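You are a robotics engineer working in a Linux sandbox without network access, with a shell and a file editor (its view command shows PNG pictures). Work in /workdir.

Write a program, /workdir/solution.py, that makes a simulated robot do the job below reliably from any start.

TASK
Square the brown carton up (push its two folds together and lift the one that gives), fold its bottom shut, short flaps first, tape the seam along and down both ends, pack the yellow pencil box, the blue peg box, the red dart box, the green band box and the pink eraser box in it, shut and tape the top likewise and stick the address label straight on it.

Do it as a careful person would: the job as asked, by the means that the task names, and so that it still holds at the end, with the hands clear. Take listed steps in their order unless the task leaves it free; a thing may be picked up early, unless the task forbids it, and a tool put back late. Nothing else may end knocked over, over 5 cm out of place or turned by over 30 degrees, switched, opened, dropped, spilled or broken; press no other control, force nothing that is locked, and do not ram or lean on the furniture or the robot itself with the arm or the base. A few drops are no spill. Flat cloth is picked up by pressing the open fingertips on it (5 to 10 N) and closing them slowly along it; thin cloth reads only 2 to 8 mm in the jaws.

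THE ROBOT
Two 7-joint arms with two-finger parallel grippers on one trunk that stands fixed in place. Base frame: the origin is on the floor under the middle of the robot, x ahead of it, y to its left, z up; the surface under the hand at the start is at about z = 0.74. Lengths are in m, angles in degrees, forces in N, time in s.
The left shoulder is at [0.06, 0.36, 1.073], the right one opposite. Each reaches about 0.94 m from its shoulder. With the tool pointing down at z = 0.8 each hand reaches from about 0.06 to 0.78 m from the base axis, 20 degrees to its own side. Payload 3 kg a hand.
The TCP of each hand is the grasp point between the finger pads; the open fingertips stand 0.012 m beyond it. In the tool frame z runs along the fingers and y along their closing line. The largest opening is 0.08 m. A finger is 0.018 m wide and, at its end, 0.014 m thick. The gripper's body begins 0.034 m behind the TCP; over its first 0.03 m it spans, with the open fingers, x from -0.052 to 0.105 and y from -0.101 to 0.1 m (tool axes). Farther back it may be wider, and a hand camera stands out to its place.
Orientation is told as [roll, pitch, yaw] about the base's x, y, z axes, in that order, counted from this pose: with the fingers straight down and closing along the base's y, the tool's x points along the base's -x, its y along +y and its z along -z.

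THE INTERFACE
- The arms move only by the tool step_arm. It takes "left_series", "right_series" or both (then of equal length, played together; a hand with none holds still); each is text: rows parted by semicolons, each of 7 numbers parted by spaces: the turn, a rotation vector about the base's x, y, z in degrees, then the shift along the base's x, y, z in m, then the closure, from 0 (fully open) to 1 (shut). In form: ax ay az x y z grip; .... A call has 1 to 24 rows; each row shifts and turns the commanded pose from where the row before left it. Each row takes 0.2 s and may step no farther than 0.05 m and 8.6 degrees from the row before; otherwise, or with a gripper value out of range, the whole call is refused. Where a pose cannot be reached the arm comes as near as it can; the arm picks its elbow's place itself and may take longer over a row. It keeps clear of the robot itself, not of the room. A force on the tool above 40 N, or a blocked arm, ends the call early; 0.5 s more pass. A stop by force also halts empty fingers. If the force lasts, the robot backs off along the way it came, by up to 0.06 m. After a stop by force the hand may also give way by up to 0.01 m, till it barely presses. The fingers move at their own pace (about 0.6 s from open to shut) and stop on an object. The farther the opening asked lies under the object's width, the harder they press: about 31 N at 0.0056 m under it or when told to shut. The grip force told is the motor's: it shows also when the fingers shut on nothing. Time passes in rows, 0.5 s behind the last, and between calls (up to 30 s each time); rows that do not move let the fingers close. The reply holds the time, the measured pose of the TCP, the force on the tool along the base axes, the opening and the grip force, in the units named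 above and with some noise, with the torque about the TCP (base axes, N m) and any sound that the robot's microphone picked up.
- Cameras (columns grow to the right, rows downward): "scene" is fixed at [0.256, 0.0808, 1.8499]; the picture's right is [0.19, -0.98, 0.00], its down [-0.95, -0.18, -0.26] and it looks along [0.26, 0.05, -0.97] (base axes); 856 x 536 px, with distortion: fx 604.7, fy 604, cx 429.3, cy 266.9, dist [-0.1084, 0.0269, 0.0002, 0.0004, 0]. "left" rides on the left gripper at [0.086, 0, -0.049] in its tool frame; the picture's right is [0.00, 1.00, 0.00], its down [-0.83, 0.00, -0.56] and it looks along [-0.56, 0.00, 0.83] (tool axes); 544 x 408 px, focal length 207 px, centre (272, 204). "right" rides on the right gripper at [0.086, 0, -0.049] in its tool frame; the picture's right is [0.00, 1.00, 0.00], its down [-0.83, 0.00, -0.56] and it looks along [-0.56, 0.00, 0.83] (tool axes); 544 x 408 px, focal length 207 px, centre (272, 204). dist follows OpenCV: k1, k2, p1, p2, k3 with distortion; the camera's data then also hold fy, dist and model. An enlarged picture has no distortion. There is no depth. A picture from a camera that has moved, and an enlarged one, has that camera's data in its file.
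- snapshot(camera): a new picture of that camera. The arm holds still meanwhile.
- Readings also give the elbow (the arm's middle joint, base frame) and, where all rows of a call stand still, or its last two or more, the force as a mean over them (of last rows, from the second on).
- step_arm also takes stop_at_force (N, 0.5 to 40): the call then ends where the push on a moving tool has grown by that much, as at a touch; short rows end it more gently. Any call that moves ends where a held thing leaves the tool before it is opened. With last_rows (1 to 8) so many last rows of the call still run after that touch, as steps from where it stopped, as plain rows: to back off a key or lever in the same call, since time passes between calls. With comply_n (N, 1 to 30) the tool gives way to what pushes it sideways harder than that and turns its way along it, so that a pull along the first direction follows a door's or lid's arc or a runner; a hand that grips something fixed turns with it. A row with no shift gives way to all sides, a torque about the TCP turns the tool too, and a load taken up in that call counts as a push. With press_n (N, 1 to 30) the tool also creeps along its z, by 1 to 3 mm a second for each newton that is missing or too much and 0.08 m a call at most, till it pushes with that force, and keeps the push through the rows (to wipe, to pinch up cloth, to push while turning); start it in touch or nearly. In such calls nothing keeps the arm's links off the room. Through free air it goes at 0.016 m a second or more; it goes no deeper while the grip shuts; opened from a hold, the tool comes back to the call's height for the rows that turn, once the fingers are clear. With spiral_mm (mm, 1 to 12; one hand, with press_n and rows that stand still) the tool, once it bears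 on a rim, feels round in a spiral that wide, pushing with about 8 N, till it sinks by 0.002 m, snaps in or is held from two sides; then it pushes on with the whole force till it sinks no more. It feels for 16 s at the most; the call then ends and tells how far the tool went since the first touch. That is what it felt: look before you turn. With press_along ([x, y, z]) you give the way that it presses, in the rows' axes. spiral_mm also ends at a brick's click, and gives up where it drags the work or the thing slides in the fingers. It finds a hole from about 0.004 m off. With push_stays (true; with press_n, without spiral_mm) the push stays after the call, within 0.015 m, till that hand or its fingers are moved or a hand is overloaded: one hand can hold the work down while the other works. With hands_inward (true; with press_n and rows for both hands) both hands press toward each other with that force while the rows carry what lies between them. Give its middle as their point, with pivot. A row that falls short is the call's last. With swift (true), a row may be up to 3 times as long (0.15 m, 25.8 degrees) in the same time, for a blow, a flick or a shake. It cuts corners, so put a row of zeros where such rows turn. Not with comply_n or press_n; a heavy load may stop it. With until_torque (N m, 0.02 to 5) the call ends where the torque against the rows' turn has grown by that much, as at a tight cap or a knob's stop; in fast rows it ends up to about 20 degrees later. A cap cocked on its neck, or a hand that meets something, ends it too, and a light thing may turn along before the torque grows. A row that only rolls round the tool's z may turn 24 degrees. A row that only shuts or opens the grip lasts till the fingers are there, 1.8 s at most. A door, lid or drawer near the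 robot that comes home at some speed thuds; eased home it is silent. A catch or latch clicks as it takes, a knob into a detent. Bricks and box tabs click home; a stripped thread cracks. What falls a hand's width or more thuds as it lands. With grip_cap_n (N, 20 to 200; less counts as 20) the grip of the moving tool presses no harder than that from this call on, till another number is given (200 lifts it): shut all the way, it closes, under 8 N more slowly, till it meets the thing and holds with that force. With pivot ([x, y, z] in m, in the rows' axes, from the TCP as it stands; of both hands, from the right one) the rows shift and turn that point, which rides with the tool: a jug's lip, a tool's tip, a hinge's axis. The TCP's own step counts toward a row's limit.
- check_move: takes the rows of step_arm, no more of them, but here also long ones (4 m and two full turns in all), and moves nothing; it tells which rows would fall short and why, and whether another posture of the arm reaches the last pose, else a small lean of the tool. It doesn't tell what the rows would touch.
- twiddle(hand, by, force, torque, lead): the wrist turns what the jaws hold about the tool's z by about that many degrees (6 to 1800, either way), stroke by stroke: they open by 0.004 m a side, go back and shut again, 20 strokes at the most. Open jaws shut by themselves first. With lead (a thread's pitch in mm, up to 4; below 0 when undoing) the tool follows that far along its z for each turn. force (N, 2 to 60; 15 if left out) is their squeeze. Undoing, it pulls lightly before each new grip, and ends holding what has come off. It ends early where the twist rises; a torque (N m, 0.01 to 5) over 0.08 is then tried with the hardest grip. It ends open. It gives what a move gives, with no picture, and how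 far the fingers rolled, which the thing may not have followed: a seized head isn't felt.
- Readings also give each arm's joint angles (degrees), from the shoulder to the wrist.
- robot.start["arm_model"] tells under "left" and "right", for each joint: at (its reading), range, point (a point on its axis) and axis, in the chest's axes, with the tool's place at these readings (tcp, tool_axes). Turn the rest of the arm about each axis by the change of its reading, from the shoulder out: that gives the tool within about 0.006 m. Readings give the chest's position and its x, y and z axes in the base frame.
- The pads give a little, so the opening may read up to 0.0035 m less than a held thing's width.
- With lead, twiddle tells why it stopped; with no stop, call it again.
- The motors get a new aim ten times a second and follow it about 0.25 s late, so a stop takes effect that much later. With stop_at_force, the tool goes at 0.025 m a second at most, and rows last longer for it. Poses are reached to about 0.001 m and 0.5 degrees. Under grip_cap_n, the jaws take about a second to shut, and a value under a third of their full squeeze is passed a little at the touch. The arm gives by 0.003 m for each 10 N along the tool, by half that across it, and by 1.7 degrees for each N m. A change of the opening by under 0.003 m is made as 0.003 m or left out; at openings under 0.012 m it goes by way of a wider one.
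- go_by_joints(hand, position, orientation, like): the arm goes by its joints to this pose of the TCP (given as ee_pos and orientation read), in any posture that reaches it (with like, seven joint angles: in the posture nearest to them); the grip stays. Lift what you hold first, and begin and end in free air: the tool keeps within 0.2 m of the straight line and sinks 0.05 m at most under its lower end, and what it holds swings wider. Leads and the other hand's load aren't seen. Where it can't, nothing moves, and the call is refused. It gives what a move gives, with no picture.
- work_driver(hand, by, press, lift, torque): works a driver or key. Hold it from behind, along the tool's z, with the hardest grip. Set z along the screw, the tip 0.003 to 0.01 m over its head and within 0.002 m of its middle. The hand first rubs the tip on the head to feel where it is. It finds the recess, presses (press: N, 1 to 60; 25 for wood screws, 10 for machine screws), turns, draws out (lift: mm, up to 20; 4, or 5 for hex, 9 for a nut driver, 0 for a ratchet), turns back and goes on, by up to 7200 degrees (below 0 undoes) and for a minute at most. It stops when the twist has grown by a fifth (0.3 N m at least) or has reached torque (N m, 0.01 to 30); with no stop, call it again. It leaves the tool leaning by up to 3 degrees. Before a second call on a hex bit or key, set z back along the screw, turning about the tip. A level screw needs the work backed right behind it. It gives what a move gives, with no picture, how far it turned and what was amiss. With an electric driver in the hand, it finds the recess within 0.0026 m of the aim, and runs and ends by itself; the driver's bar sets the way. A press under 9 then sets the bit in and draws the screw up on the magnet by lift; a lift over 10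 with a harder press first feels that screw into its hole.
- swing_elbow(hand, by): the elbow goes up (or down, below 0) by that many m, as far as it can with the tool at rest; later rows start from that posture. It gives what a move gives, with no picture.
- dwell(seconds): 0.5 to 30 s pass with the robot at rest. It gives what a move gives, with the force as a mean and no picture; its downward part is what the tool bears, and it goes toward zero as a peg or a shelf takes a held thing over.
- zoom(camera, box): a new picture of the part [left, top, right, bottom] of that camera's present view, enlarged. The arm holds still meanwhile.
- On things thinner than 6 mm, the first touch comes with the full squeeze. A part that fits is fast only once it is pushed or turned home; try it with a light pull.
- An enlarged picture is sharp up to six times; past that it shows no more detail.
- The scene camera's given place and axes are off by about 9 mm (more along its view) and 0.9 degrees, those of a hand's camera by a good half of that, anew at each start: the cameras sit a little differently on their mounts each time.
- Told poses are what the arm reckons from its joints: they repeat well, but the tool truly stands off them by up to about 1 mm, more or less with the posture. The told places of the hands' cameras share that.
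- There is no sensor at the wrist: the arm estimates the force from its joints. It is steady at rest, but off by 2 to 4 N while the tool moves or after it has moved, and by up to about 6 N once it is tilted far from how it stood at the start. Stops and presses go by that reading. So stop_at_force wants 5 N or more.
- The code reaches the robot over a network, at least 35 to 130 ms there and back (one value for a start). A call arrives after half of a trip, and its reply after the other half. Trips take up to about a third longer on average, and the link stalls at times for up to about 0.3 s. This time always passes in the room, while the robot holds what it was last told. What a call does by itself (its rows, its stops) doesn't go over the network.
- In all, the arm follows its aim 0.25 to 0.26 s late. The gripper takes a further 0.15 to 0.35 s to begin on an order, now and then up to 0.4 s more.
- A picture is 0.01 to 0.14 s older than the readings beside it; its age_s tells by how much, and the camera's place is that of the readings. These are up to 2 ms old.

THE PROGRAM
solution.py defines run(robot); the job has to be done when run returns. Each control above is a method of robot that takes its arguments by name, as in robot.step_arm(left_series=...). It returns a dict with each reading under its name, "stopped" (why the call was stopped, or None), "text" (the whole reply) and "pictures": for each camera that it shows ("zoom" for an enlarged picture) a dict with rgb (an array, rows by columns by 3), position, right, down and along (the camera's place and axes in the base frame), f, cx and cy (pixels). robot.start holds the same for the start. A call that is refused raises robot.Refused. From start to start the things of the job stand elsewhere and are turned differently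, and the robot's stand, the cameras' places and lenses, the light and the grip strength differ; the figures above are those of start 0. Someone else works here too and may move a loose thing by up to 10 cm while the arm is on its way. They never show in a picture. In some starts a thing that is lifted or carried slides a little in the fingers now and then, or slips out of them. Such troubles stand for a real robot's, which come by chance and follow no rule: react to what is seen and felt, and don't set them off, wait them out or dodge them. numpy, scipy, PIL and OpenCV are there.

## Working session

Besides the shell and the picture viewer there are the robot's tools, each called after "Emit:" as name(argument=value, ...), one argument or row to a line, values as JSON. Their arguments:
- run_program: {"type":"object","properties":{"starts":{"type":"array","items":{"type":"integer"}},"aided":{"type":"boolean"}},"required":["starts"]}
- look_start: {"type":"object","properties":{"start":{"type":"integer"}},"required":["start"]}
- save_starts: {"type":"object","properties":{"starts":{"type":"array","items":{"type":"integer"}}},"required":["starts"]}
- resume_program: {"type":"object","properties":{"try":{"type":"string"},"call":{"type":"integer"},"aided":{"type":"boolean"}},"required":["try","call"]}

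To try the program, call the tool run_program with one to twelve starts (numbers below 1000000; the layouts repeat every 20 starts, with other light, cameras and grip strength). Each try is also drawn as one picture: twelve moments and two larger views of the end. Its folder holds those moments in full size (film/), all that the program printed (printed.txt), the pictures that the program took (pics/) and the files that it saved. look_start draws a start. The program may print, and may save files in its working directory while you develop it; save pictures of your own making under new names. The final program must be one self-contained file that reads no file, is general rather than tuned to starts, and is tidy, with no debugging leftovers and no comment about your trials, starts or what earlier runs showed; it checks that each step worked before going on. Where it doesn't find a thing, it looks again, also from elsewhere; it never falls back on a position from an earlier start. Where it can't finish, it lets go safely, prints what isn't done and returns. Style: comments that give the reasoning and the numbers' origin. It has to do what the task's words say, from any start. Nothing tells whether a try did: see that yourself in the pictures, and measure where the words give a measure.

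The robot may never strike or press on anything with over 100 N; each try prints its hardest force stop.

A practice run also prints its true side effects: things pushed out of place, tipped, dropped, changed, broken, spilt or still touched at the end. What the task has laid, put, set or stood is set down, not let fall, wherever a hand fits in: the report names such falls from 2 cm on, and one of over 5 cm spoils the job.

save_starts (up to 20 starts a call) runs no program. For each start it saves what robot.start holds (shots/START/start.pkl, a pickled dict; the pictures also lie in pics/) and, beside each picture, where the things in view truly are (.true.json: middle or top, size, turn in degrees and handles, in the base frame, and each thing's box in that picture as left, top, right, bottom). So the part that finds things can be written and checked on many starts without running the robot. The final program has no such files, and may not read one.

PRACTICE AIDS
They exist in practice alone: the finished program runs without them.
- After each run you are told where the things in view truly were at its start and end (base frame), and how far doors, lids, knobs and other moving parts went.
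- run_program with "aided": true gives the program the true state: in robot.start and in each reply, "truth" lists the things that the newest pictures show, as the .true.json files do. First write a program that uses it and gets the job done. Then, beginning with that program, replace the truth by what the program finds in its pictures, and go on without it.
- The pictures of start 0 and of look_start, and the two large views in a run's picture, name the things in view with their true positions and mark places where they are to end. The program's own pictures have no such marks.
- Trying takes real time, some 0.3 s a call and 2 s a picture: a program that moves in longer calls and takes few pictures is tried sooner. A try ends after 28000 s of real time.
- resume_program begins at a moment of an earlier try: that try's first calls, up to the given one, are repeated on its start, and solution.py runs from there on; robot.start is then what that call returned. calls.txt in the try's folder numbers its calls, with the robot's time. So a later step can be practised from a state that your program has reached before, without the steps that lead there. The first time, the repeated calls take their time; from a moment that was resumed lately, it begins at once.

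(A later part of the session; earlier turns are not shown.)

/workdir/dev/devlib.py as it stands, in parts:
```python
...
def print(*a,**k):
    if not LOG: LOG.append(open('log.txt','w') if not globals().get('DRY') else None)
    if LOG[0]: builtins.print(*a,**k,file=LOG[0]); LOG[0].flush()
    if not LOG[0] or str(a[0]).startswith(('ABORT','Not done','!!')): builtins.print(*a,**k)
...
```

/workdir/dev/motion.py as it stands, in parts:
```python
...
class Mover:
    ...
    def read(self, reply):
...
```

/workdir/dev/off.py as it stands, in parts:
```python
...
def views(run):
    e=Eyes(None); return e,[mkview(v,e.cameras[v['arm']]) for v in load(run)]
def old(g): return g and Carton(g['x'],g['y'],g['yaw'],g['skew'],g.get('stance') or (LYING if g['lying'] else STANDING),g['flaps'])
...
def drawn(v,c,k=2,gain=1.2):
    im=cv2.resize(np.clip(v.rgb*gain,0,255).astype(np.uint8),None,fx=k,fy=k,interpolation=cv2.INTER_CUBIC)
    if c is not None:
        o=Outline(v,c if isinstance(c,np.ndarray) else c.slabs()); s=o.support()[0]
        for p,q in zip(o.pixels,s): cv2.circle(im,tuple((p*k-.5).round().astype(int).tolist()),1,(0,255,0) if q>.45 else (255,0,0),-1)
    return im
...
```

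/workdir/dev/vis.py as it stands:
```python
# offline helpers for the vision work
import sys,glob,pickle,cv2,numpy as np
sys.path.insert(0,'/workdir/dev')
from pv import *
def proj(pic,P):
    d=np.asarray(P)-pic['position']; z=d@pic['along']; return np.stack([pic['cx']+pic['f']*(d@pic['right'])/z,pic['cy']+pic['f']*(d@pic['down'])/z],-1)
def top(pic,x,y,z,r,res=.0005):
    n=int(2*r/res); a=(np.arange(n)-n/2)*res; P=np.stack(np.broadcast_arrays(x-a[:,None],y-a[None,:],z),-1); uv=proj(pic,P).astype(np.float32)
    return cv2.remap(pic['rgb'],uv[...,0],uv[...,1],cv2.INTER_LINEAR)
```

Emit:
run_program(
  starts=[100,101,102,103,104,105],
  aided=true,
)

```text
start 100: the program ran to its end; ended at 756 s after 443 calls; force stops 0; side effects: none; picture: runs/084_start100/film.png
truly, at the start (base frame, m): brown carton middle [0.496, 0.184, 0.742], turned -113.0 degrees; yellow pencil box middle [0.42, 0.548, 0.754], turned 28.0 degrees; brown carton inside top [0.459, 0.199, 0.813], turned -113.0 degrees; blue peg box middle [0.457, 0.472, 0.76], turned 28.0 degrees; red dart box middle [0.5, 0.398, 0.755], turned 28.0 degrees; green band box middle [0.532, 0.569, 0.761], turned 28.0 degrees; pink eraser box middle [0.58, 0.481, 0.757], turned 28.0 degrees; address label middle [0.494, -0.353, 0.815], turned -66.0 degrees; brown carton back top flap middle [0.517, 0.023, 0.751], turned to 0.0 degrees (shut 90.0, open 0.0); brown carton back wall middle [0.442, 0.055, 0.751], turned to 178.0 degrees (shut 90.0, open 0.0); grey stock tray middle [0.501, 0.495, 0.746], turned 28.0 degrees; brown carton back bottom flap middle [0.367, 0.086, 0.751], turned to 0.0 degrees (shut 90.0, open 0.0); brown carton front top flap middle [0.571, 0.152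, 0.742], turned to 0.0 degrees (shut 90.0, open 0.0); red tape gun middle [0.492, -0.157, 0.769], turned -6.0 degrees; brown carton left top flap middle [0.579, 0.182, 0.748], turned to 0.0 degrees (shut 90.0, open 0.0); brown carton left wall middle [0.507, 0.212, 0.748], turned to 2.0 degrees (shut 90.0, open 0.0)
truly, at the end (base frame, m): brown carton middle [0.467, 0.125, 0.787], turned -3.0 degrees; yellow pencil box middle [0.508, 0.053, 0.757], turned -93.0 degrees; brown carton inside top [0.463, 0.053, 0.748], turned -3.0 degrees; blue peg box middle [0.46, 0.054, 0.759], turned -93.0 degrees; red dart box middle [0.412, 0.057, 0.758], turned -92.0 degrees; green band box middle [0.505, 0.052, 0.784], turned -93.0 degrees; pink eraser box middle [0.416, 0.056, 0.782], turned -94.0 degrees; address label middle [0.463, 0.024, 0.835], turned -94.0 degrees; label feeder middle [0.518, -0.342, 0.777], turned -66.0 degrees; brown carton front top flap middle [0.465, 0.089, 0.833], turned to 90.2 degrees (shut 90.0, open 0.0); brown carton left top flap middle [0.397, 0.057, 0.829], turned to 89.9 degrees (shut 90.0, open 0.0); brown carton right top flap middle [0.53, 0.05, 0.829], turned to 89.9 degrees (shut 90.0, open 0.0); grey stock tray middle [0.501, 0.495, 0.746], turned 28.0 degrees; brown carton back top flap middle [0.462, 0.017, 0.833], turned to 90.2 degrees (shut 90.0, open 0.0); brown carton left wall middle [0.362, 0.058, 0.787], turned to 89.6 degrees (shut 90.0, open 0.0); brown carton front bottom flap middle [0.465, 0.089, 0.742], turned to 90.0 degrees (shut 90.0, open 0.0)
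truly, parts that move: brown carton back top flap turns from 90 (shut) to 0 (open) degrees: 0 at the start, -0.5 to 90.3 on the way, 90.2 at the end; brown carton back wall turns from 90 (shut) to 0 (open) degrees: 178 at the start, 45 to 178 on the way, 90.4 at the end; brown carton back bottom flap turns from 90 (shut) to 0 (open) degrees: 0 at the start, -1 to 90.3 on the way, 90 at the end; brown carton front top flap turns from 90 (shut) to 0 (open) degrees: 0 at the start, 0 to 90.3 on the way, 90.2 at the end; brown carton left top flap turns from 90 (shut) to 0 (open) degrees: 0 at the start, 0 to 109.3 on the way, 89.9 at the end; brown carton left wall turns from 90 (shut) to 0 (open) degrees: 2 at the start, 2 to 135 on the way, 89.6 at the end; brown carton left bottom flap turns from 90 (shut) to 0 (open) degrees: 0 at the start, 0 to 110 on the way, 89.7 at the end; brown carton front bottom flap turns from 90 (shut) to 0 (open) degrees: 0 at the start, -1.1 to 90.3 on the way, 90 at the end

start 101: the program ran to its end; ended at 847 s after 457 calls; force stops 1, the hardest at 40 N; side effects: none; picture: runs/084_start101/film.png
truly, at the start (base frame, m): brown carton middle [0.462, 0.053, 0.742], turned -68.0 degrees; yellow pencil box middle [0.511, 0.32, 0.754], turned 99.0 degrees; brown carton inside top [0.426, 0.038, 0.813], turned -68.0 degrees; blue peg box middle [0.596, 0.331, 0.76], turned 99.0 degrees; red dart box middle [0.679, 0.347, 0.755], turned 99.0 degrees; green band box middle [0.529, 0.434, 0.761], turned 99.0 degrees; pink eraser box middle [0.628, 0.449, 0.757], turned 99.0 degrees; address label middle [0.473, -0.537, 0.815], turned -75.0 degrees; grey stock tray middle [0.588, 0.38, 0.746], turned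 99.0 degrees; brown carton back bottom flap middle [0.44, -0.107, 0.751], turned to 0.0 degrees (shut 90.0, open 0.0); brown carton back wall middle [0.515, -0.077, 0.751], turned to 178.0 degrees (shut 90.0, open 0.0); brown carton front bottom flap middle [0.387, 0.022, 0.742], turned to 0.0 degrees (shut 90.0, open 0.0); brown carton left bottom flap middle [0.379, 0.052, 0.748], turned to 0.0 degrees (shut 90.0, open 0.0); brown carton left wall middle [0.451, 0.081, 0.748], turned to 2.0 degrees (shut 90.0, open 0.0); brown carton back top flap middle [0.59, -0.046, 0.751], turned to 0.0 degrees (shut 90.0, open 0.0); brown carton front top flap middle [0.538, 0.084, 0.742], turned to 0.0 degrees (shut 90.0, open 0.0)
truly, at the end (base frame, m): brown carton middle [0.453, 0.121, 0.787], turned -4.0 degrees; yellow pencil box middle [0.491, 0.046, 0.757], turned 86.0 degrees; brown carton inside top [0.447, 0.049, 0.748], turned -4.0 degrees; blue peg box middle [0.444, 0.05, 0.76], turned 86.0 degrees; red dart box middle [0.397, 0.054, 0.758], turned 86.0 degrees; green band box middle [0.49, 0.045, 0.784], turned -94.0 degrees; pink eraser box middle [0.4, 0.052, 0.782], turned -94.0 degrees; address label middle [0.448, 0.028, 0.835], turned -94.0 degrees; label feeder middle [0.498, -0.53, 0.777], turned -75.0 degrees; red tape gun middle [0.461, -0.298, 0.769], turned 3.0 degrees; brown carton front top flap middle [0.45, 0.085, 0.833], turned to 90.2 degrees (shut 90.0, open 0.0); grey stock tray middle [0.588, 0.38, 0.746], turned 99.0 degrees; brown carton left top flap middle [0.382, 0.054, 0.829], turned to 89.9 degrees (shut 90.0, open 0.0); brown carton right top flap middle [0.514, 0.044, 0.829], turned to 89.9 degrees (shut 90.0, open 0.0); brown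 carton back top flap middle [0.445, 0.013, 0.833], turned to 90.1 degrees (shut 90.0, open 0.0); brown carton left wall middle [0.346, 0.057, 0.787], turned to 89.6 degrees (shut 90.0, open 0.0)
truly, parts that move: brown carton back bottom flap turns from 90 (shut) to 0 (open) degrees: 0 at the start, -0.5 to 90.3 on the way, 90 at the end; brown carton back wall turns from 90 (shut) to 0 (open) degrees: 178 at the start, 45 to 178 on the way, 90.4 at the end; brown carton front bottom flap turns from 90 (shut) to 0 (open) degrees: 0 at the start, -1.2 to 90.3 on the way, 90 at the end; brown carton left bottom flap turns from 90 (shut) to 0 (open) degrees: 0 at the start, 0 to 109 on the way, 89.7 at the end; brown carton left wall turns from 90 (shut) to 0 (open) degrees: 2 at the start, 2 to 135 on the way, 89.6 at the end; brown carton back top flap turns from 90 (shut) to 0 (open) degrees: 0 at the start, -0.7 to 90.3 on the way, 90.1 at the end; brown carton front top flap turns from 90 (shut) to 0 (open) degrees: 0 at the start, 0 to 90.3 on the way, 90.2 at the end; brown carton left top flap turns from 90 (shut) to 0 (open) degrees: 0 at the start, 0 to 109.2 on the way, 89.9 at the end
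!! square the carton the arm was stopped: stopped in row 2 (left hand): the force on the tool passed its limit at 40 N (the readings are from after the stop); the commanded pose is now the measured one

start 102: the program ran to its end; ended at 629 s after 359 calls; force stops 0; side effects: none; picture: runs/084_start102/film.png
truly, at the start (base frame, m): brown carton middle [0.567, 0.186, 0.742], turned -102.0 degrees; yellow pencil box middle [0.821, 0.501, 0.754], turned -101.0 degrees; brown carton inside top [0.528, 0.194, 0.813], turned -102.0 degrees; blue peg box middle [0.738, 0.52, 0.76], turned -101.0 degrees; red dart box middle [0.655, 0.534, 0.755], turned -101.0 degrees; green band box middle [0.766, 0.4, 0.761], turned -101.0 degrees; pink eraser box middle [0.668, 0.42, 0.757], turned -101.0 degrees; address label middle [0.625, -0.361, 0.815], turned -89.0 degrees; brown carton right bottom flap middle [0.457, 0.035, 0.744], turned to -0.0 degrees (shut 90.0, open 0.0); brown carton back bottom flap middle [0.459, 0.065, 0.751], turned to 0.0 degrees (shut 90.0, open 0.0); brown carton right wall middle [0.533, 0.019, 0.744], turned to 2.0 degrees (shut 90.0, open 0.0); brown carton back wall middle [0.539, 0.049, 0.751], turned to 178.0 degrees (shut 90.0, open 0.0); red tape gun middle [0.589, -0.155, 0.769], turned 2.0 degrees; brown carton right top flap middle [0.609, 0.004, 0.744], turned to -0.0 degrees (shut 90.0, open 0.0); brown carton back top flap middle [0.619, 0.032, 0.751], turned to 0.0 degrees (shut 90.0, open 0.0); brown carton left bottom flap middle [0.497, 0.231, 0.748], turned to 0.0 degrees (shut 90.0, open 0.0)
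truly, at the end (base frame, m): brown carton middle [0.524, 0.12, 0.787], turned -3.0 degrees; pink eraser box middle [0.491, 0.154, 0.76], turned -104.0 degrees; address label middle [0.625, -0.361, 0.815], turned -89.0 degrees; brown carton front top flap middle [0.523, 0.119, 0.869], turned to 1.4 degrees (shut 90.0, open 0.0); brown carton left top flap middle [0.419, 0.053, 0.865], turned to 0.5 degrees (shut 90.0, open 0.0); label feeder middle [0.651, -0.361, 0.777], turned -89.0 degrees; brown carton left wall middle [0.419, 0.053, 0.787], turned to 89.7 degrees (shut 90.0, open 0.0); brown carton back top flap middle [0.517, -0.024, 0.869], turned to -0.1 degrees (shut 90.0, open 0.0); brown carton front bottom flap middle [0.522, 0.084, 0.742], turned to 90.2 degrees (shut 90.0, open 0.0); brown carton left bottom flap middle [0.454, 0.052, 0.746], turned to 89.9 degrees (shut 90.0, open 0.0); brown carton right wall middle [0.622, 0.043, 0.787], turned to 89.7 degrees (shut 90.0, open 0.0); red tape gun middle [0.59, -0.155, 0.769], turned 2.0 degrees
truly, parts that move: brown carton right bottom flap turns from 90 (shut) to 0 (open) degrees: -0 at the start, -0 to 108.2 on the way, 89.9 at the end; brown carton back bottom flap turns from 90 (shut) to 0 (open) degrees: 0 at the start, -1.1 to 90.3 on the way, 90.1 at the end; brown carton right wall turns from 90 (shut) to 0 (open) degrees: 2 at the start, 2 to 135 on the way, 89.7 at the end; brown carton back wall turns from 90 (shut) to 0 (open) degrees: 178 at the start, 45 to 178 on the way, 90.3 at the end; brown carton right top flap turns from 90 (shut) to 0 (open) degrees: -0 at the start, -0 to 0.9 on the way, 0.8 at the end; brown carton back top flap turns from 90 (shut) to 0 (open) degrees: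 0 at the start, -0.1 to 1.1 on the way, -0.1 at the end; brown carton left bottom flap turns from 90 (shut) to 0 (open) degrees: 0 at the start, 0 to 108.8 on the way, 89.9 at the end; brown carton front bottom flap turns from 90 (shut) to 0 (open) degrees: 0 at the start, -1.2 to 90.3 on the way, 90.2 at the end
!! pack the pink eraser box the pink eraser box has slipped out of the fingers
!! pack the pink eraser box the pink eraser box is not to be seen
!! pack the pink eraser box the pink eraser box is not to be seen
!! pack the pink eraser box the pink eraser box is not to be seen
ABORT the pink eraser box is not to be seen

start 103: the program crashed; ended at 295 s after 149 calls; force stops 0; side effects: kit carton front top is still touched; picture: runs/084_start103/film.png
truly, at the start (base frame, m): brown carton middle [0.436, 0.139, 0.742], turned -99.0 degrees; yellow pencil box middle [0.618, 0.349, 0.754], turned -175.0 degrees; brown carton inside top [0.397, 0.145, 0.813], turned -99.0 degrees; blue peg box middle [0.613, 0.434, 0.76], turned -175.0 degrees; red dart box middle [0.602, 0.518, 0.755], turned -175.0 degrees; green band box middle [0.507, 0.374, 0.761], turned -175.0 degrees; pink eraser box middle [0.497, 0.473, 0.757], turned -175.0 degrees; address label middle [0.478, -0.431, 0.815], turned -89.0 degrees; brown carton back top flap middle [0.495, -0.011, 0.751], turned to 0.0 degrees (shut 90.0, open 0.0); brown carton back wall middle [0.415, 0.001, 0.751], turned to 178.0 degrees (shut 90.0, open 0.0); brown carton right top flap middle [0.487, -0.041, 0.744], turned to -0.0 degrees (shut 90.0, open 0.0); brown carton right wall middle [0.41, -0.029, 0.744], turned to 2.0 degrees (shut 90.0, open 0.0); brown carton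 front top flap middle [0.516, 0.127, 0.742], turned to 0.0 degrees (shut 90.0, open 0.0); brown carton left top flap middle [0.517, 0.157, 0.748], turned to 0.0 degrees (shut 90.0, open 0.0); brown carton left wall middle [0.44, 0.169, 0.748], turned to 2.0 degrees (shut 90.0, open 0.0); brown carton back bottom flap middle [0.334, 0.013, 0.751], turned to 0.0 degrees (shut 90.0, open 0.0)
truly, at the end (base frame, m): brown carton middle [0.21, 0.107, 0.856], turned -135.0 degrees; yellow pencil box middle [0.618, 0.349, 0.754], turned -175.0 degrees; brown carton inside top [0.261, 0.057, 0.896], turned -135.0 degrees; blue peg box middle [0.613, 0.434, 0.76], turned -175.0 degrees; red dart box middle [0.602, 0.518, 0.755], turned -175.0 degrees; green band box middle [0.507, 0.374, 0.761], turned -175.0 degrees; pink eraser box middle [0.497, 0.473, 0.757], turned -175.0 degrees; address label middle [0.478, -0.431, 0.815], turned -89.0 degrees; brown carton left bottom flap middle [0.308, 0.104, 0.9], turned to 86.8 degrees (shut 90.0, open 0.0); brown carton back bottom flap middle [0.293, 0.025, 0.925], turned to 49.3 degrees (shut 90.0, open 0.0); brown carton left wall middle [0.333, 0.129, 0.856], turned to 90.1 degrees (shut 90.0, open 0.0); brown carton back wall middle [0.312, 0.006, 0.856], turned to 89.9 degrees (shut 90.0, open 0.0); brown carton front bottom flap middle [0.228, 0.089, 0.927], turned to 45.8 degrees (shut 90.0, open 0.0); brown carton left top flap middle [0.333, 0.129, 0.779], turned to 0.0 degrees (shut 90.0, open 0.0); brown carton right bottom flap middle [0.214, 0.01, 0.9], turned to 86.5 degrees (shut 90.0, open 0.0); label feeder middle [0.504, -0.43, 0.777], turned -89.0 degrees
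truly, parts that move: brown carton back top flap turns from 90 (shut) to 0 (open) degrees: 0 at the start, -1.3 to 0.3 on the way, -0.2 at the end; brown carton back wall turns from 90 (shut) to 0 (open) degrees: 178 at the start, 45 to 178 on the way, 89.9 at the end; brown carton right top flap turns from 90 (shut) to 0 (open) degrees: -0 at the start, -0 to 1.1 on the way, 0.9 at the end; brown carton right wall turns from 90 (shut) to 0 (open) degrees: 2 at the start, 2 to 135 on the way, 90.1 at the end; brown carton front top flap turns from 90 (shut) to 0 (open) degrees: 0 at the start, -0.3 to 7.1 on the way, 7.1 at the end; brown carton left top flap turns from 90 (shut) to 0 (open) degrees: 0 at the start, 0 to 0 on the way, 0 at the end; brown carton left wall turns from 90 (shut) to 0 (open) degrees: 2 at the start, 2 to 135 on the way, 90.1 at the end; brown carton back bottom flap turns from 90 (shut) to 0 (open) degrees: 0 at the start, -0.4 to 90.4 on the way, 49.3 at the end
!! tape the bottom the gun lays no tape on the seam
!! tape the bottom no standing carton is to be seen
Traceback (most recent call last):
  File "solution.py", line 1851, in run
    try: j.carry_out(step,TRIES)
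         ~~~~~~~~~~~^^^^^^^^^^^^
  File "solution.py", line 1820, in carry_out
    self.see_carton(self.left)
    ~~~~~~~~~~~~~~~^^^^^^^^^^^
  File "solution.py", line 1214, in see_carton
    earlier += [found] * (fit > LIKELY)
               ~~~~~~~~^~~~~~~~~~~~~~~~
TypeError: can't multiply sequence by non-int of type 'numpy.bool'

start 104: the program ran to its end; ended at 380 s after 201 calls; force stops 1, the hardest at 40 N; side effects: none; picture: runs/084_start104/film.png
truly, at the start (base frame, m): brown carton middle [0.434, 0.097, 0.742], turned -90.0 degrees; yellow pencil box middle [0.47, 0.457, 0.754], turned 65.0 degrees; brown carton inside top [0.394, 0.097, 0.813], turned -90.0 degrees; blue peg box middle [0.546, 0.419, 0.76], turned 65.0 degrees; red dart box middle [0.624, 0.386, 0.755], turned 65.0 degrees; green band box middle [0.548, 0.541, 0.761], turned 65.0 degrees; pink eraser box middle [0.638, 0.499, 0.757], turned 65.0 degrees; address label middle [0.487, -0.437, 0.815], turned -61.0 degrees; grey stock tray middle [0.567, 0.464, 0.746], turned 65.0 degrees; brown carton back top flap middle [0.515, -0.043, 0.751], turned to 0.0 degrees (shut 90.0, open 0.0); brown carton back wall middle [0.434, -0.043, 0.751], turned to 178.0 degrees (shut 90.0, open 0.0); brown carton front top flap middle [0.515, 0.097, 0.742], turned to 0.0 degrees (shut 90.0, open 0.0); brown carton left top flap middle [0.511, 0.127, 0.748], turned to 0.0 degrees (shut 90.0, open 0.0); red tape gun middle [0.502, -0.217, 0.769], turned -3.0 degrees; brown carton back bottom flap middle [0.352, -0.043, 0.751], turned to 0.0 degrees (shut 90.0, open 0.0); brown carton left wall middle [0.434, 0.127, 0.748], turned to 2.0 degrees (shut 90.0, open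 0.0)
truly, at the end (base frame, m): brown carton middle [0.465, 0.121, 0.856], turned -178.0 degrees; yellow pencil box middle [0.47, 0.457, 0.754], turned 65.0 degrees; brown carton inside top [0.468, 0.049, 0.896], turned -178.0 degrees; blue peg box middle [0.546, 0.419, 0.76], turned 65.0 degrees; red dart box middle [0.624, 0.386, 0.755], turned 65.0 degrees; green band box middle [0.548, 0.541, 0.761], turned 65.0 degrees; pink eraser box middle [0.638, 0.499, 0.757], turned 65.0 degrees; address label middle [0.487, -0.437, 0.815], turned -61.0 degrees; brown carton front bottom flap middle [0.466, 0.093, 0.924], turned to 51.9 degrees (shut 90.0, open 0.0); label feeder middle [0.51, -0.424, 0.777], turned -61.0 degrees; brown carton right bottom flap middle [0.401, 0.046, 0.9], turned to 87.1 degrees (shut 90.0, open 0.0); brown carton left bottom flap middle [0.533, 0.052, 0.9], turned to 87.1 degrees (shut 90.0, open 0.0); red tape gun middle [0.35, -0.245, 0.781], turned 22.0 degrees; brown carton back bottom flap middle [0.469, 0.005, 0.924], turned to 51.8 degrees (shut 90.0, open 0.0); brown carton right wall middle [0.366, 0.045, 0.856], turned to 89.6 degrees (shut 90.0, open 0.0); brown carton front top flap middle [0.465, 0.12, 0.775], turned to 0.6 degrees (shut 90.0, open 0.0)
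truly, parts that move: brown carton back top flap turns from 90 (shut) to 0 (open) degrees: 0 at the start, 0 to 4 on the way, 2.5 at the end; brown carton back wall turns from 90 (shut) to 0 (open) degrees: 178 at the start, 45 to 178 on the way, 90.4 at the end; brown carton front top flap turns from 90 (shut) to 0 (open) degrees: 0 at the start, -1.6 to 2.3 on the way, 0.6 at the end; brown carton left top flap turns from 90 (shut) to 0 (open) degrees: 0 at the start, 0 to 0 on the way, 0 at the end; brown carton back bottom flap turns from 90 (shut) to 0 (open) degrees: 0 at the start, -1.5 to 90.3 on the way, 51.8 at the end; brown carton left wall turns from 90 (shut) to 0 (open) degrees: 2 at the start, 2 to 135 on the way, 89.6 at the end; brown carton front bottom flap turns from 90 (shut) to 0 (open) degrees: 0 at the start, -1.3 to 90.3 on the way, 51.9 at the end; brown carton left bottom flap turns from 90 (shut) to 0 (open) degrees: 0 at the start, 0 to 109.3 on the way, 87.1 at the end
!! diamond the arm was stopped: stopped in row 22 (right hand): the force on the tool passed its limit at 40 N (the readings are from after the stop); the commanded pose is now the measured one
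!! tape the bottom the tape gun has slipped out of the fingers
!! tape the bottom the tape gun is not to be seen
!! tape the bottom the tape gun is not to be seen
!! tape the bottom the tape gun is not to be seen
ABORT the tape gun is not to be seen

start 105: the program crashed; ended at 344 s after 173 calls; force stops 1, the hardest at 43 N; side effects: none; picture: runs/084_start105/film.png
truly, at the start (base frame, m): brown carton middle [0.428, 0.02, 0.742], turned -90.0 degrees; yellow pencil box middle [0.495, 0.38, 0.754], turned 58.0 degrees; brown carton inside top [0.388, 0.02, 0.813], turned -90.0 degrees; blue peg box middle [0.566, 0.333, 0.76], turned 58.0 degrees; red dart box middle [0.639, 0.29, 0.755], turned 58.0 degrees; green band box middle [0.582, 0.454, 0.761], turned 58.0 degrees; pink eraser box middle [0.667, 0.401, 0.757], turned 58.0 degrees; address label middle [0.472, -0.485, 0.815], turned -90.0 degrees; carton leaflet middle [0.738, -0.055, 0.873], turned -90.0 degrees; brown carton back top flap middle [0.509, -0.12, 0.751], turned to 0.0 degrees (shut 90.0, open 0.0); brown carton front top flap middle [0.509, 0.02, 0.742], turned to 0.0 degrees (shut 90.0, open 0.0); brown carton back wall middle [0.428, -0.12, 0.751], turned to 178.0 degrees (shut 90.0, open 0.0); brown carton left top flap middle [0.505, 0.05, 0.748], turned to 0.0 degrees (shut 90.0, open 0.0); red tape gun middle [0.454, -0.325, 0.769], turned 0.0 degrees; grey stock tray middle [0.592, 0.375, 0.746], turned 58.0 degrees; brown carton left wall middle [0.428, 0.05, 0.748], turned to 2.0 degrees (shut 90.0, open 0.0)
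truly, at the end (base frame, m): brown carton middle [0.247, 0.073, 0.856], turned -138.0 degrees; yellow pencil box middle [0.495, 0.38, 0.754], turned 58.0 degrees; brown carton inside top [0.295, 0.02, 0.896], turned -138.0 degrees; blue peg box middle [0.566, 0.333, 0.76], turned 58.0 degrees; red dart box middle [0.639, 0.29, 0.755], turned 58.0 degrees; green band box middle [0.582, 0.454, 0.761], turned 58.0 degrees; pink eraser box middle [0.667, 0.401, 0.757], turned 58.0 degrees; address label middle [0.472, -0.485, 0.815], turned -90.0 degrees; brown carton left bottom flap middle [0.344, 0.064, 0.9], turned to 87.0 degrees (shut 90.0, open 0.0); brown carton back bottom flap middle [0.325, -0.013, 0.925], turned to 50.8 degrees (shut 90.0, open 0.0); brown carton left wall middle [0.371, 0.088, 0.856], turned to 90.1 degrees (shut 90.0, open 0.0); brown carton front bottom flap middle [0.264, 0.054, 0.927], turned to 46.9 degrees (shut 90.0, open 0.0); brown carton back wall middle [0.344, -0.033, 0.856], turned to 89.9 degrees (shut 90.0, open 0.0); brown carton left top flap middle [0.371, 0.088, 0.779], turned to 0.0 degrees (shut 90.0, open 0.0); brown carton right bottom flap middle [0.246, -0.024, 0.9], turned to 86.6 degrees (shut 90.0, open 0.0); label feeder middle [0.498, -0.485, 0.777], turned -90.0 degrees
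truly, parts that move: brown carton back top flap turns from 90 (shut) to 0 (open) degrees: 0 at the start, -2.2 to 2.9 on the way, -0.5 at the end; brown carton front top flap turns from 90 (shut) to 0 (open) degrees: 0 at the start, -0.2 to 9.5 on the way, 9.5 at the end; brown carton back wall turns from 90 (shut) to 0 (open) degrees: 178 at the start, 45 to 178 on the way, 89.9 at the end; brown carton left top flap turns from 90 (shut) to 0 (open) degrees: 0 at the start, 0 to 0 on the way, 0 at the end; brown carton left wall turns from 90 (shut) to 0 (open) degrees: 2 at the start, 2 to 135 on the way, 90.1 at the end; brown carton back bottom flap turns from 90 (shut) to 0 (open) degrees: 0 at the start, -1.5 to 90.4 on the way, 50.8 at the end; brown carton front bottom flap turns from 90 (shut) to 0 (open) degrees: 0 at the start, -3.9 to 87 on the way, 46.9 at the end; brown carton left bottom flap turns from 90 (shut) to 0 (open) degrees: 0 at the start, 0 to 107.5 on the way, 87 at the end
!! tape the bottom the arm was stopped: stopped in row 15 (left hand): the force on the tool passed its limit at 43 N (the readings are from after the stop); the commanded pose is now the measured one
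!! tape the bottom the gun lays no tape on the seam
!! tape the bottom no standing carton is to be seen
Traceback (most recent call last):
  File "solution.py", line 1851, in run
    try: j.carry_out(step,TRIES)
         ~~~~~~~~~~~^^^^^^^^^^^^
  File "solution.py", line 1820, in carry_out
    self.see_carton(self.left)
    ~~~~~~~~~~~~~~~^^^^^^^^^^^
  File "solution.py", line 1214, in see_carton
    earlier += [found] * (fit > LIKELY)
               ~~~~~~~~^~~~~~~~~~~~~~~~
TypeError: can't multiply sequence by non-int of type 'numpy.bool'
```

```bash
cd /workdir; cat > dev/lg.sh <<'E'
#!/bin/bash
# lg.sh RUN_startK 'from pattern' N : N lines of the log from the first match on
grep -v '!way' /workdir/runs/$1/log.txt | awk -v p="$2" 'f||$0~p{f=1;print}' | head -n ${3:-30} | cut -c1-${4:-165}
E
chmod +x dev/lg.sh; dev/lg.sh 084_start103 '^## 4' 26; echo; dev/lg.sh 084_start105 '^## 4' 34
```

```text
## 4 tape the bottom t=195
[shut] |L (396,62,918) e(0.0,-0.7,4.6) F(-1.5,-1.1,11.0) w0.0
   standing (0.469,0.072) d(-0,8) yaw -2.0 skew -0.2 (90,90,90,90) q0.57 err (0.8,-2.7) -1.8 -0.3 (0,0,0,28)
    gun18 (0.387,-0.235,0.768) -4 
[gun 25.9] |R (386,-235,769) e(-1.0,-0.4,0.6) F(-1.9,0.1,-0.9) w22.1
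  !plan right tape (1.87,20.49,2.81,7.44,0.19) (0.4,1.0,0.4,1.0,1.0) (-34,50,78,103,77,38,55) -> (-42,56,84,123,93,33,33)
   in hand (-1.0,-1.2,0.6)
[(96.0,-126.0,-39.0) M 0.24] |R (648,66,1035) e(0.6,-0.2,-0.2) F(1.4,-1.6,-7.7) w21.8
[(96.0,-109.0,-39.0) M 0.83] |R (631,66,1035) e(1.3,-1.0,0.0) F(5.8,-1.8,-7.4) w22.1 rip
[(96.0,-107.0,-4.0) M 0.82] |R (629,66,1070) e(1.5,-0.6,0.2) F(5.1,-2.4,-7.2) w22.1 rip
[(100.0,-88.0,13.0) M 0.84] |R (624,66,1088) e(3.0,-1.5,5.2) F(8.6,-1.6,2.2) w22.1
[(100.0,-88.0,13.0) M 0.91] |R (624,66,1088) e(2.6,-1.2,3.6) F(8.0,-1.5,-0.3) w22.1
[(100.0,0.0,13.0) M 2.80] |R (539,68,1098) e(6.0,-2.6,13.4) F(11.9,-6.9,17.0) w32.2
!! tape the bottom the gun lays no tape on the seam
[] |L (395,63,917) e(-0.5,0.1,4.0) F(-3.4,4.8,12.5) w0.0 |R (539,68,1098) e(6.0,-2.6,13.4) F(11.9,-6.9,17.0) w32.2
   q (39,-4,2,152,-19,24,60) (16,12,12,125,118,74,41)
    {'front b': 51.0} [[0.467, 0.149, 0.856], -180.0, 90]
  !audit left lim/wall/free/own/other (1.10,6.28,3.03,5.23,-0.13) (0.389,0.063,1.042) (42,-20,2,147,-11,45,52)
  !audit right lim/wall/free/own/other (2.27,20.43,3.03,7.76,-0.07) (0.531,0.041,1.181) (14,1,12,128,115,73,56)
  !plan left view (2.20,2.75,3.03,6.64,-1.33) (0.0,0.0,0.0,0.0,0.0) (-65,35,106,130,-37,66,-31) -> (-65,35,106,130,-37,66,-31)
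  !plan left view (2.37,6.50,3.03,7.83,-1.78) (0.0,0.0,0.0,0.0,0.0) (22,-8,8,127,1,61,-97) -> (22,-8,8,127,1,61,-97)
  !plan left view (2.08,1.62,3.03,5.67,0.35) (0.0,0.0,0.0,0.0,0.0) (-78,39,122,130,-33,76,3) -> (-78,39,122,130,-33,76,3)
!! tape the bottom no standing carton is to be seen
[] |L (389,63,1042) e(-0.6,0.0,-0.3) F(-0.7,1.5,-0.2) w16.1 |R (531,41,1180) e(0.1,0.6,-0.0) F(2.3,-1.8,-7.2) w21.8 snap
   q (42,-20,3,147,-11,45,52) (14,1,12,127,115,73,56)
    {'back b': 49.7, 'left b': 86.8, 'front b': 45.8, 'right b': 86.5} [[0.21, 0.107, 0.856], -135.0, 90]

## 4 tape the bottom t=204
!! tape the bottom the arm was stopped: stopped in row 15 (left hand): the force on the tool passed its limit at 43 N (the readings are from after the stop); the com
[] |L (417,60,933) e(0.0,0.0,0.0) F(2.2,-1.0,2.1) w0.0 |R (558,-143,1087) e(0.1,-1.3,0.0) F(1.0,-1.6,-2.4) w0.0
   q (39,-4,1,151,-14,23,52) (22,-4,-8,126,44,58,-102)
    {'front b': 76.4, 'back b': 48.1, 'back t': 2.6} [[0.49, 0.133, 0.856], -178.0, 90]
   standing (0.490,0.047) d(0,-19) yaw 4.8 skew -0.1 (85,85,48,43) q0.74 err (-1.2,0.0) 0.2 -0.6 
[shut] |L (416,40,917) e(-0.1,-1.7,4.1) F(0.5,-2.9,9.7) w0.0
   standing (0.491,0.055) d(1,8) yaw 2.3 skew -0.6 (90,90,90,90) q0.65 err (0.8,-1.7) -1.2 -0.9 (0,0,0,28)
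    gun19 (0.417,-0.342,0.768) 0 
   gun shift 0.03
    gun21 (0.417,-0.312,0.768) 0 err (-0.8,0.7,0.0) 0.1
[gun 42.4] |R (416,-312,768) e(-0.7,-0.2,-0.1) F(-0.2,-0.2,0.9) w21.8
  !plan right tape (1.73,16.73,1.33,7.81,0.23) (0.4,0.0,0.4,1.0,1.0) (-31,53,76,96,67,43,63) -> (-42,57,82,120,80,36,44)
   in hand (0.8,0.2,0.4)
[(96.0,-126.0,-39.0) M -0.18] |R (668,63,1035) e(-0.1,-0.1,-0.3) F(1.4,0.4,-5.4) w21.8
[(96.0,-109.0,-39.0) M 0.41] |R (653,62,1036) e(1.3,-0.5,0.6) F(5.7,0.6,-6.3) w21.8 rip
[(96.0,-107.0,-4.0) M 0.65] |R (651,61,1070) e(1.4,-1.1,0.2) F(6.9,-1.7,-6.3) w21.8 rip
[(100.0,-88.0,13.0) M 0.57] |R (645,62,1088) e(3.0,-0.5,5.3) F(9.4,-1.4,3.9) w21.8
[(100.0,-88.0,13.0) M 0.60] |R (645,62,1088) e(2.7,-0.5,3.8) F(8.4,-1.6,0.2) w21.8
[(100.0,0.0,13.0) M 2.65] |R (562,56,1099) e(7.0,-2.7,14.1) F(17.7,-2.0,20.6) w29.9
!! tape the bottom the gun lays no tape on the seam
[] |L (415,41,916) e(-1.8,-0.6,3.0) F(-2.2,0.7,8.2) w0.0 |R (562,56,1099) e(7.0,-2.7,14.1) F(17.7,-2.0,20.6) w29.9
   q (47,1,-5,146,-20,26,64) (14,16,11,120,112,77,43)
    {'front b': 56.6} [[0.473, 0.134, 0.856], -174.0, 90]
  !audit left lim/wall/free/own/other (1.40,2.95,3.04,5.97,-0.10) (0.410,0.041,1.042) (49,-14,-4,141,-14,46,59)
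  !audit right lim/wall/free/own/other (2.58,16.85,3.04,8.11,-0.06) (0.555,0.029,1.180) (12,6,11,122,109,78,59)
  !plan left view (2.34,2.35,3.04,7.45,-1.33) (0.0,0.0,0.0,0.0,0.0) (-9,-5,42,127,4,56,-57) -> (-9,-5,42,127,4,56,-57)
  !plan left view (2.65,3.21,3.04,7.30,-1.77) (0.0,0.0,0.0,0.0,0.0) (-51,-20,77,121,21,65,-107) -> (-51,-20,77,121,21,65,-107)
  !plan left view (2.33,2.32,3.04,7.28,0.35) (0.0,0.0,0.0,0.0,0.0) (45,-14,-11,127,-3,66,-17) -> (45,-14,-11,127,-3,66,-17)
!! tape the bottom no standing carton is to be seen
[] |L (411,41,1043) e(0.2,0.1,0.1) F(2.8,-2.0,-0.1) w16.0 |R (555,29,1180) e(0.2,0.4,-0.4) F(1.8,-0.5,-8.0) w21.8 snap
   q (48,-14,-3,141,-13,46,58) (11,6,11,122,109,78,58)
    {'back b': 50.8, 'left b': 87.0, 'front b': 46.9, 'right b': 86.6} [[0.247, 0.073, 0.856], -138.0, 90]
[laid] |R (417,-313,769) e(-0.4,-0.4,0.8) F(4.0,1.2,-2.4) w21.8
```

```bash
cd /workdir; for s in 100 101 102 103 104 105; do echo "== $s"; grep -v '!way' runs/084_start$s/log.txt | grep -B3 -A1 -E '^\[shut\]' | grep -E 'standing|shut' | cut -c1-130; done; for s in 081_start13 081_start0 081_start11; do grep -v '!way' runs/$s/log.txt | grep -B3 -A2 -E '^\[shut\]' | grep -E 'carton|shut' | cut -c1-130; done; ls runs/084_start103/pics | tail -12
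```

```text
== 100
   standing (0.471,0.068) d(2,2) yaw -4.4 skew 0.7 (85,85,47,44) q0.78 err (0.1,-0.5) -0.2 0.4 
[shut] |L (398,72,918) e(0.9,-1.5,4.9) F(0.7,-0.4,12.7) w0.0
   standing (0.473,0.065) d(3,-3) yaw -6.4 skew 0.2 (90,90,90,90) q0.57 err (2.7,-3.1) -2.1 0.1 
   standing (0.463,0.051) d(-0,-1) yaw -2.5 skew 0.3 (85,85,47,44) q0.77 err (0.6,-0.5) -0.3 0.2 
[shut] |L (390,53,849) e(0.5,-1.7,4.1) F(-2.3,-3.6,11.8) w0.0
   standing (0.465,0.050) d(2,-1) yaw -3.8 skew -0.3 (90,90,90,90) q0.56 err (2.6,-1.8) -1.5 -0.0 
== 101
   standing (0.485,0.065) d(0,-0) yaw 1.1 skew 0.2 (85,85,48,42) q0.76 err (0.1,0.1) 0.1 0.0 (-2,-1,1,-5)
[shut] |L (412,63,918) e(0.4,-1.1,4.4) F(2.1,0.0,9.3) w0.0
   standing (0.485,0.067) d(0,1) yaw 1.3 skew 0.1 (90,90,90,90) q0.62 err (0.5,0.8) 0.1 -0.3 
   standing (0.445,0.050) d(0,-3) yaw -4.7 skew 0.1 (85,85,48,43) q0.78 err (-0.0,0.3) -0.2 0.3 
[shut] |L (372,54,848) e(-0.2,-1.6,3.2) F(-2.5,-0.3,10.9) w0.0
   standing (0.445,0.050) d(-0,1) yaw -4.6 skew -0.4 (90,90,90,90) q0.58 err (-0.1,0.9) -0.3 -0.4 
== 102
   standing (0.525,0.067) d(1,2) yaw 2.6 skew -0.0 (85,85,47,45) q0.80 err (-1.1,-0.1) 0.0 -0.2 
[shut] |L (452,62,917) e(0.3,-1.6,4.2) F(1.5,-0.8,8.8) w0.0
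   standing (0.526,0.067) d(1,-1) yaw 2.2 skew -0.2 (90,90,90,90) q0.62 err (0.2,-0.9) -0.4 -0.1 
== 103
   standing (0.469,0.064) d(0,-2) yaw 0.7 skew 0.5 (85,85,48,45) q0.77 err (1.4,-1.1) -0.1 0.5 
[shut] |L (396,62,918) e(0.0,-0.7,4.6) F(-1.5,-1.1,11.0) w0.0
   standing (0.469,0.072) d(-0,8) yaw -2.0 skew -0.2 (90,90,90,90) q0.57 err (0.8,-2.7) -1.8 -0.3 (0,0,0,28)
== 104
   standing (0.473,0.065) d(1,0) yaw -2.5 skew 0.0 (85,85,47,44) q0.78 err (-0.5,-2.1) 0.0 0.0 
[shut] |L (400,68,917) e(0.2,-0.8,4.1) F(-5.2,0.4,13.4) w0.0
   standing (0.472,0.069) d(-1,3) yaw -2.4 skew 0.3 (90,90,90,90) q0.64 err (-1.9,1.3) -0.3 -0.1 
   standing (0.473,0.064) d(1,-4) yaw -1.7 skew 0.3 (85,85,53,45) q0.72 err (-0.1,-1.6) 0.0 -0.1 (-2,-2,1,-7)
[shut] |L (400,67,917) e(0.4,0.0,4.0) F(-0.4,2.0,10.3) w0.0
   standing (0.472,0.063) d(-2,-1) yaw -1.9 skew 0.1 (90,90,90,90) q0.59 err (-1.5,0.8) -0.4 -0.0 
   standing (0.470,0.057) d(-1,-6) yaw 0.8 skew 0.4 (85,85,52,53) q0.75 err (0.1,-0.1) 0.0 -0.0 
[shut] |L (396,55,917) e(-0.2,-1.0,4.2) F(0.1,-0.7,10.7) w0.0
   standing (0.469,0.057) d(-2,-1) yaw -0.4 skew -0.4 (90,90,90,90) q0.62 err (-1.8,-1.8) -1.4 -0.9 
   standing (0.469,0.058) d(-0,1) yaw 0.5 skew -0.5 (85,85,54,50) q0.70 err (-0.4,-0.2) -0.4 -0.7 
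[shut] |L (395,56,917) e(0.4,-0.7,4.0) F(-0.5,1.8,9.9) w0.0
   standing (0.467,0.054) d(-1,-4) yaw 0.4 skew -0.0 (90,90,90,90) q0.59 err (-1.6,-2.3) -0.4 -0.0 
== 105
   standing (0.490,0.047) d(0,-19) yaw 4.8 skew -0.1 (85,85,48,43) q0.74 err (-1.2,0.0) 0.2 -0.6 
[shut] |L (416,40,917) e(-0.1,-1.7,4.1) F(0.5,-2.9,9.7) w0.0
   standing (0.491,0.055) d(1,8) yaw 2.3 skew -0.6 (90,90,90,90) q0.65 err (0.8,-1.7) -1.2 -0.9 (0,0,0,28)
   carton (0.516,0.063) d(4,1) yaw 1.8 skew 2.1 (85,85,46,-1) q0.77 err (1.1,0.6) 0.1 -0.2 
   carton (0.517,0.063) d(1,-0) yaw -0.1 skew 0.2 (85,85,46,45) q0.78 err (0.5,0.5) -0.1 -0.2 
[shut] |L (443,61,917) e(-0.0,-1.5,4.2) F(3.2,0.1,10.1) w0.0
   carton (0.516,0.061) d(-0,-1) yaw -0.4 skew 0.0 (90,90,90,90) q0.61 err (0.4,-1.6) -0.4 0.0 
   carton (0.513,0.051) d(6,1) yaw -4.2 skew -0.1 (85,85,45,0) q0.72 err (0.5,0.6) -0.0 0.2 
   carton (0.513,0.048) d(0,-3) yaw -4.8 skew -0.1 (85,85,47,44) q0.80 err (0.6,0.4) -0.2 0.2 
[shut] |L (440,52,848) e(0.2,-2.0,3.2) F(-0.9,-1.9,7.9) w0.0
   carton (0.514,0.045) d(1,-4) yaw -6.7 skew -0.4 (90,90,90,90) q0.54 err (1.9,-3.9) -2.0 -0.5 
   carton (0.475,0.062) d(3,0) yaw -1.3 skew 2.7 (85,85,46,-2) q0.78 err (-1.6,-1.5) -0.1 -0.2 
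   carton (0.476,0.061) d(1,-1) yaw -3.1 skew 0.7 (85,85,47,44) q0.77 err (-2.1,-1.5) -0.1 0.2 
[shut] |L (403,64,917) e(0.2,-1.1,3.6) F(0.2,0.1,9.7) w0.0
   carton (0.480,0.059) d(3,-2) yaw -3.9 skew 0.0 (90,90,90,90) q0.58 err (1.7,-1.4) -0.5 0.2 
   carton (0.494,0.060) d(4,-1) yaw 2.2 skew 2.7 (85,85,46,-2) q0.74 err (0.4,-2.6) -0.1 -0.0 
   carton (0.496,0.060) d(2,-1) yaw 1.0 skew 0.5 (85,85,47,44) q0.75 err (0.1,-2.2) -0.2 0.5 
[shut] |L (422,58,918) e(0.5,-1.1,4.7) F(-2.2,-1.0,9.7) w0.0
   carton (0.495,0.062) d(-0,2) yaw 0.9 skew -0.0 (90,90,90,90) q0.64 err (-0.5,1.2) -0.2 0.1 
132_right.json
132_right.png
137_right.json
137_right.png
143_right.json
143_right.png
157_zoom.json
157_zoom.png
162_zoom.json
162_zoom.png
180_zoom.json
180_zoom.png
```

```bash
cd /workdir; cat > /tmp/tv.py <<'E'
exec(open('/workdir/dev/off.py').read())
ims=[]
for run,ks in (('084_start103',(16,17)),('084_start105',(16,17,18)),('084_start100',(18,))):
    e,V=views(run)
    for k in ks:
        v=V[k-1]
        for n,c in v.rec['cams'].items(): vars(e.cameras[n]).update(c)
        print(run,k,v.rec['arm'],v.rec['step'])
        ims.append(cv2.resize(drawn(v,old(v.rec['found']) if v.rec.get('found') else None,2),(544,408),interpolation=cv2.INTER_AREA))
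cv2.imwrite('/workdir/pics/m.png',np.vstack([np.hstack(ims[i:i+3]) for i in (0,3)])[...,::-1])
E
python3 /tmp/tv.py
```

```text
084_start103 16 left fold the bottom shut
084_start103 17 right tape the bottom
084_start105 16 left fold the bottom shut
084_start105 17 left tape the bottom
084_start105 18 right tape the bottom
084_start100 18 right tape the bottom
```

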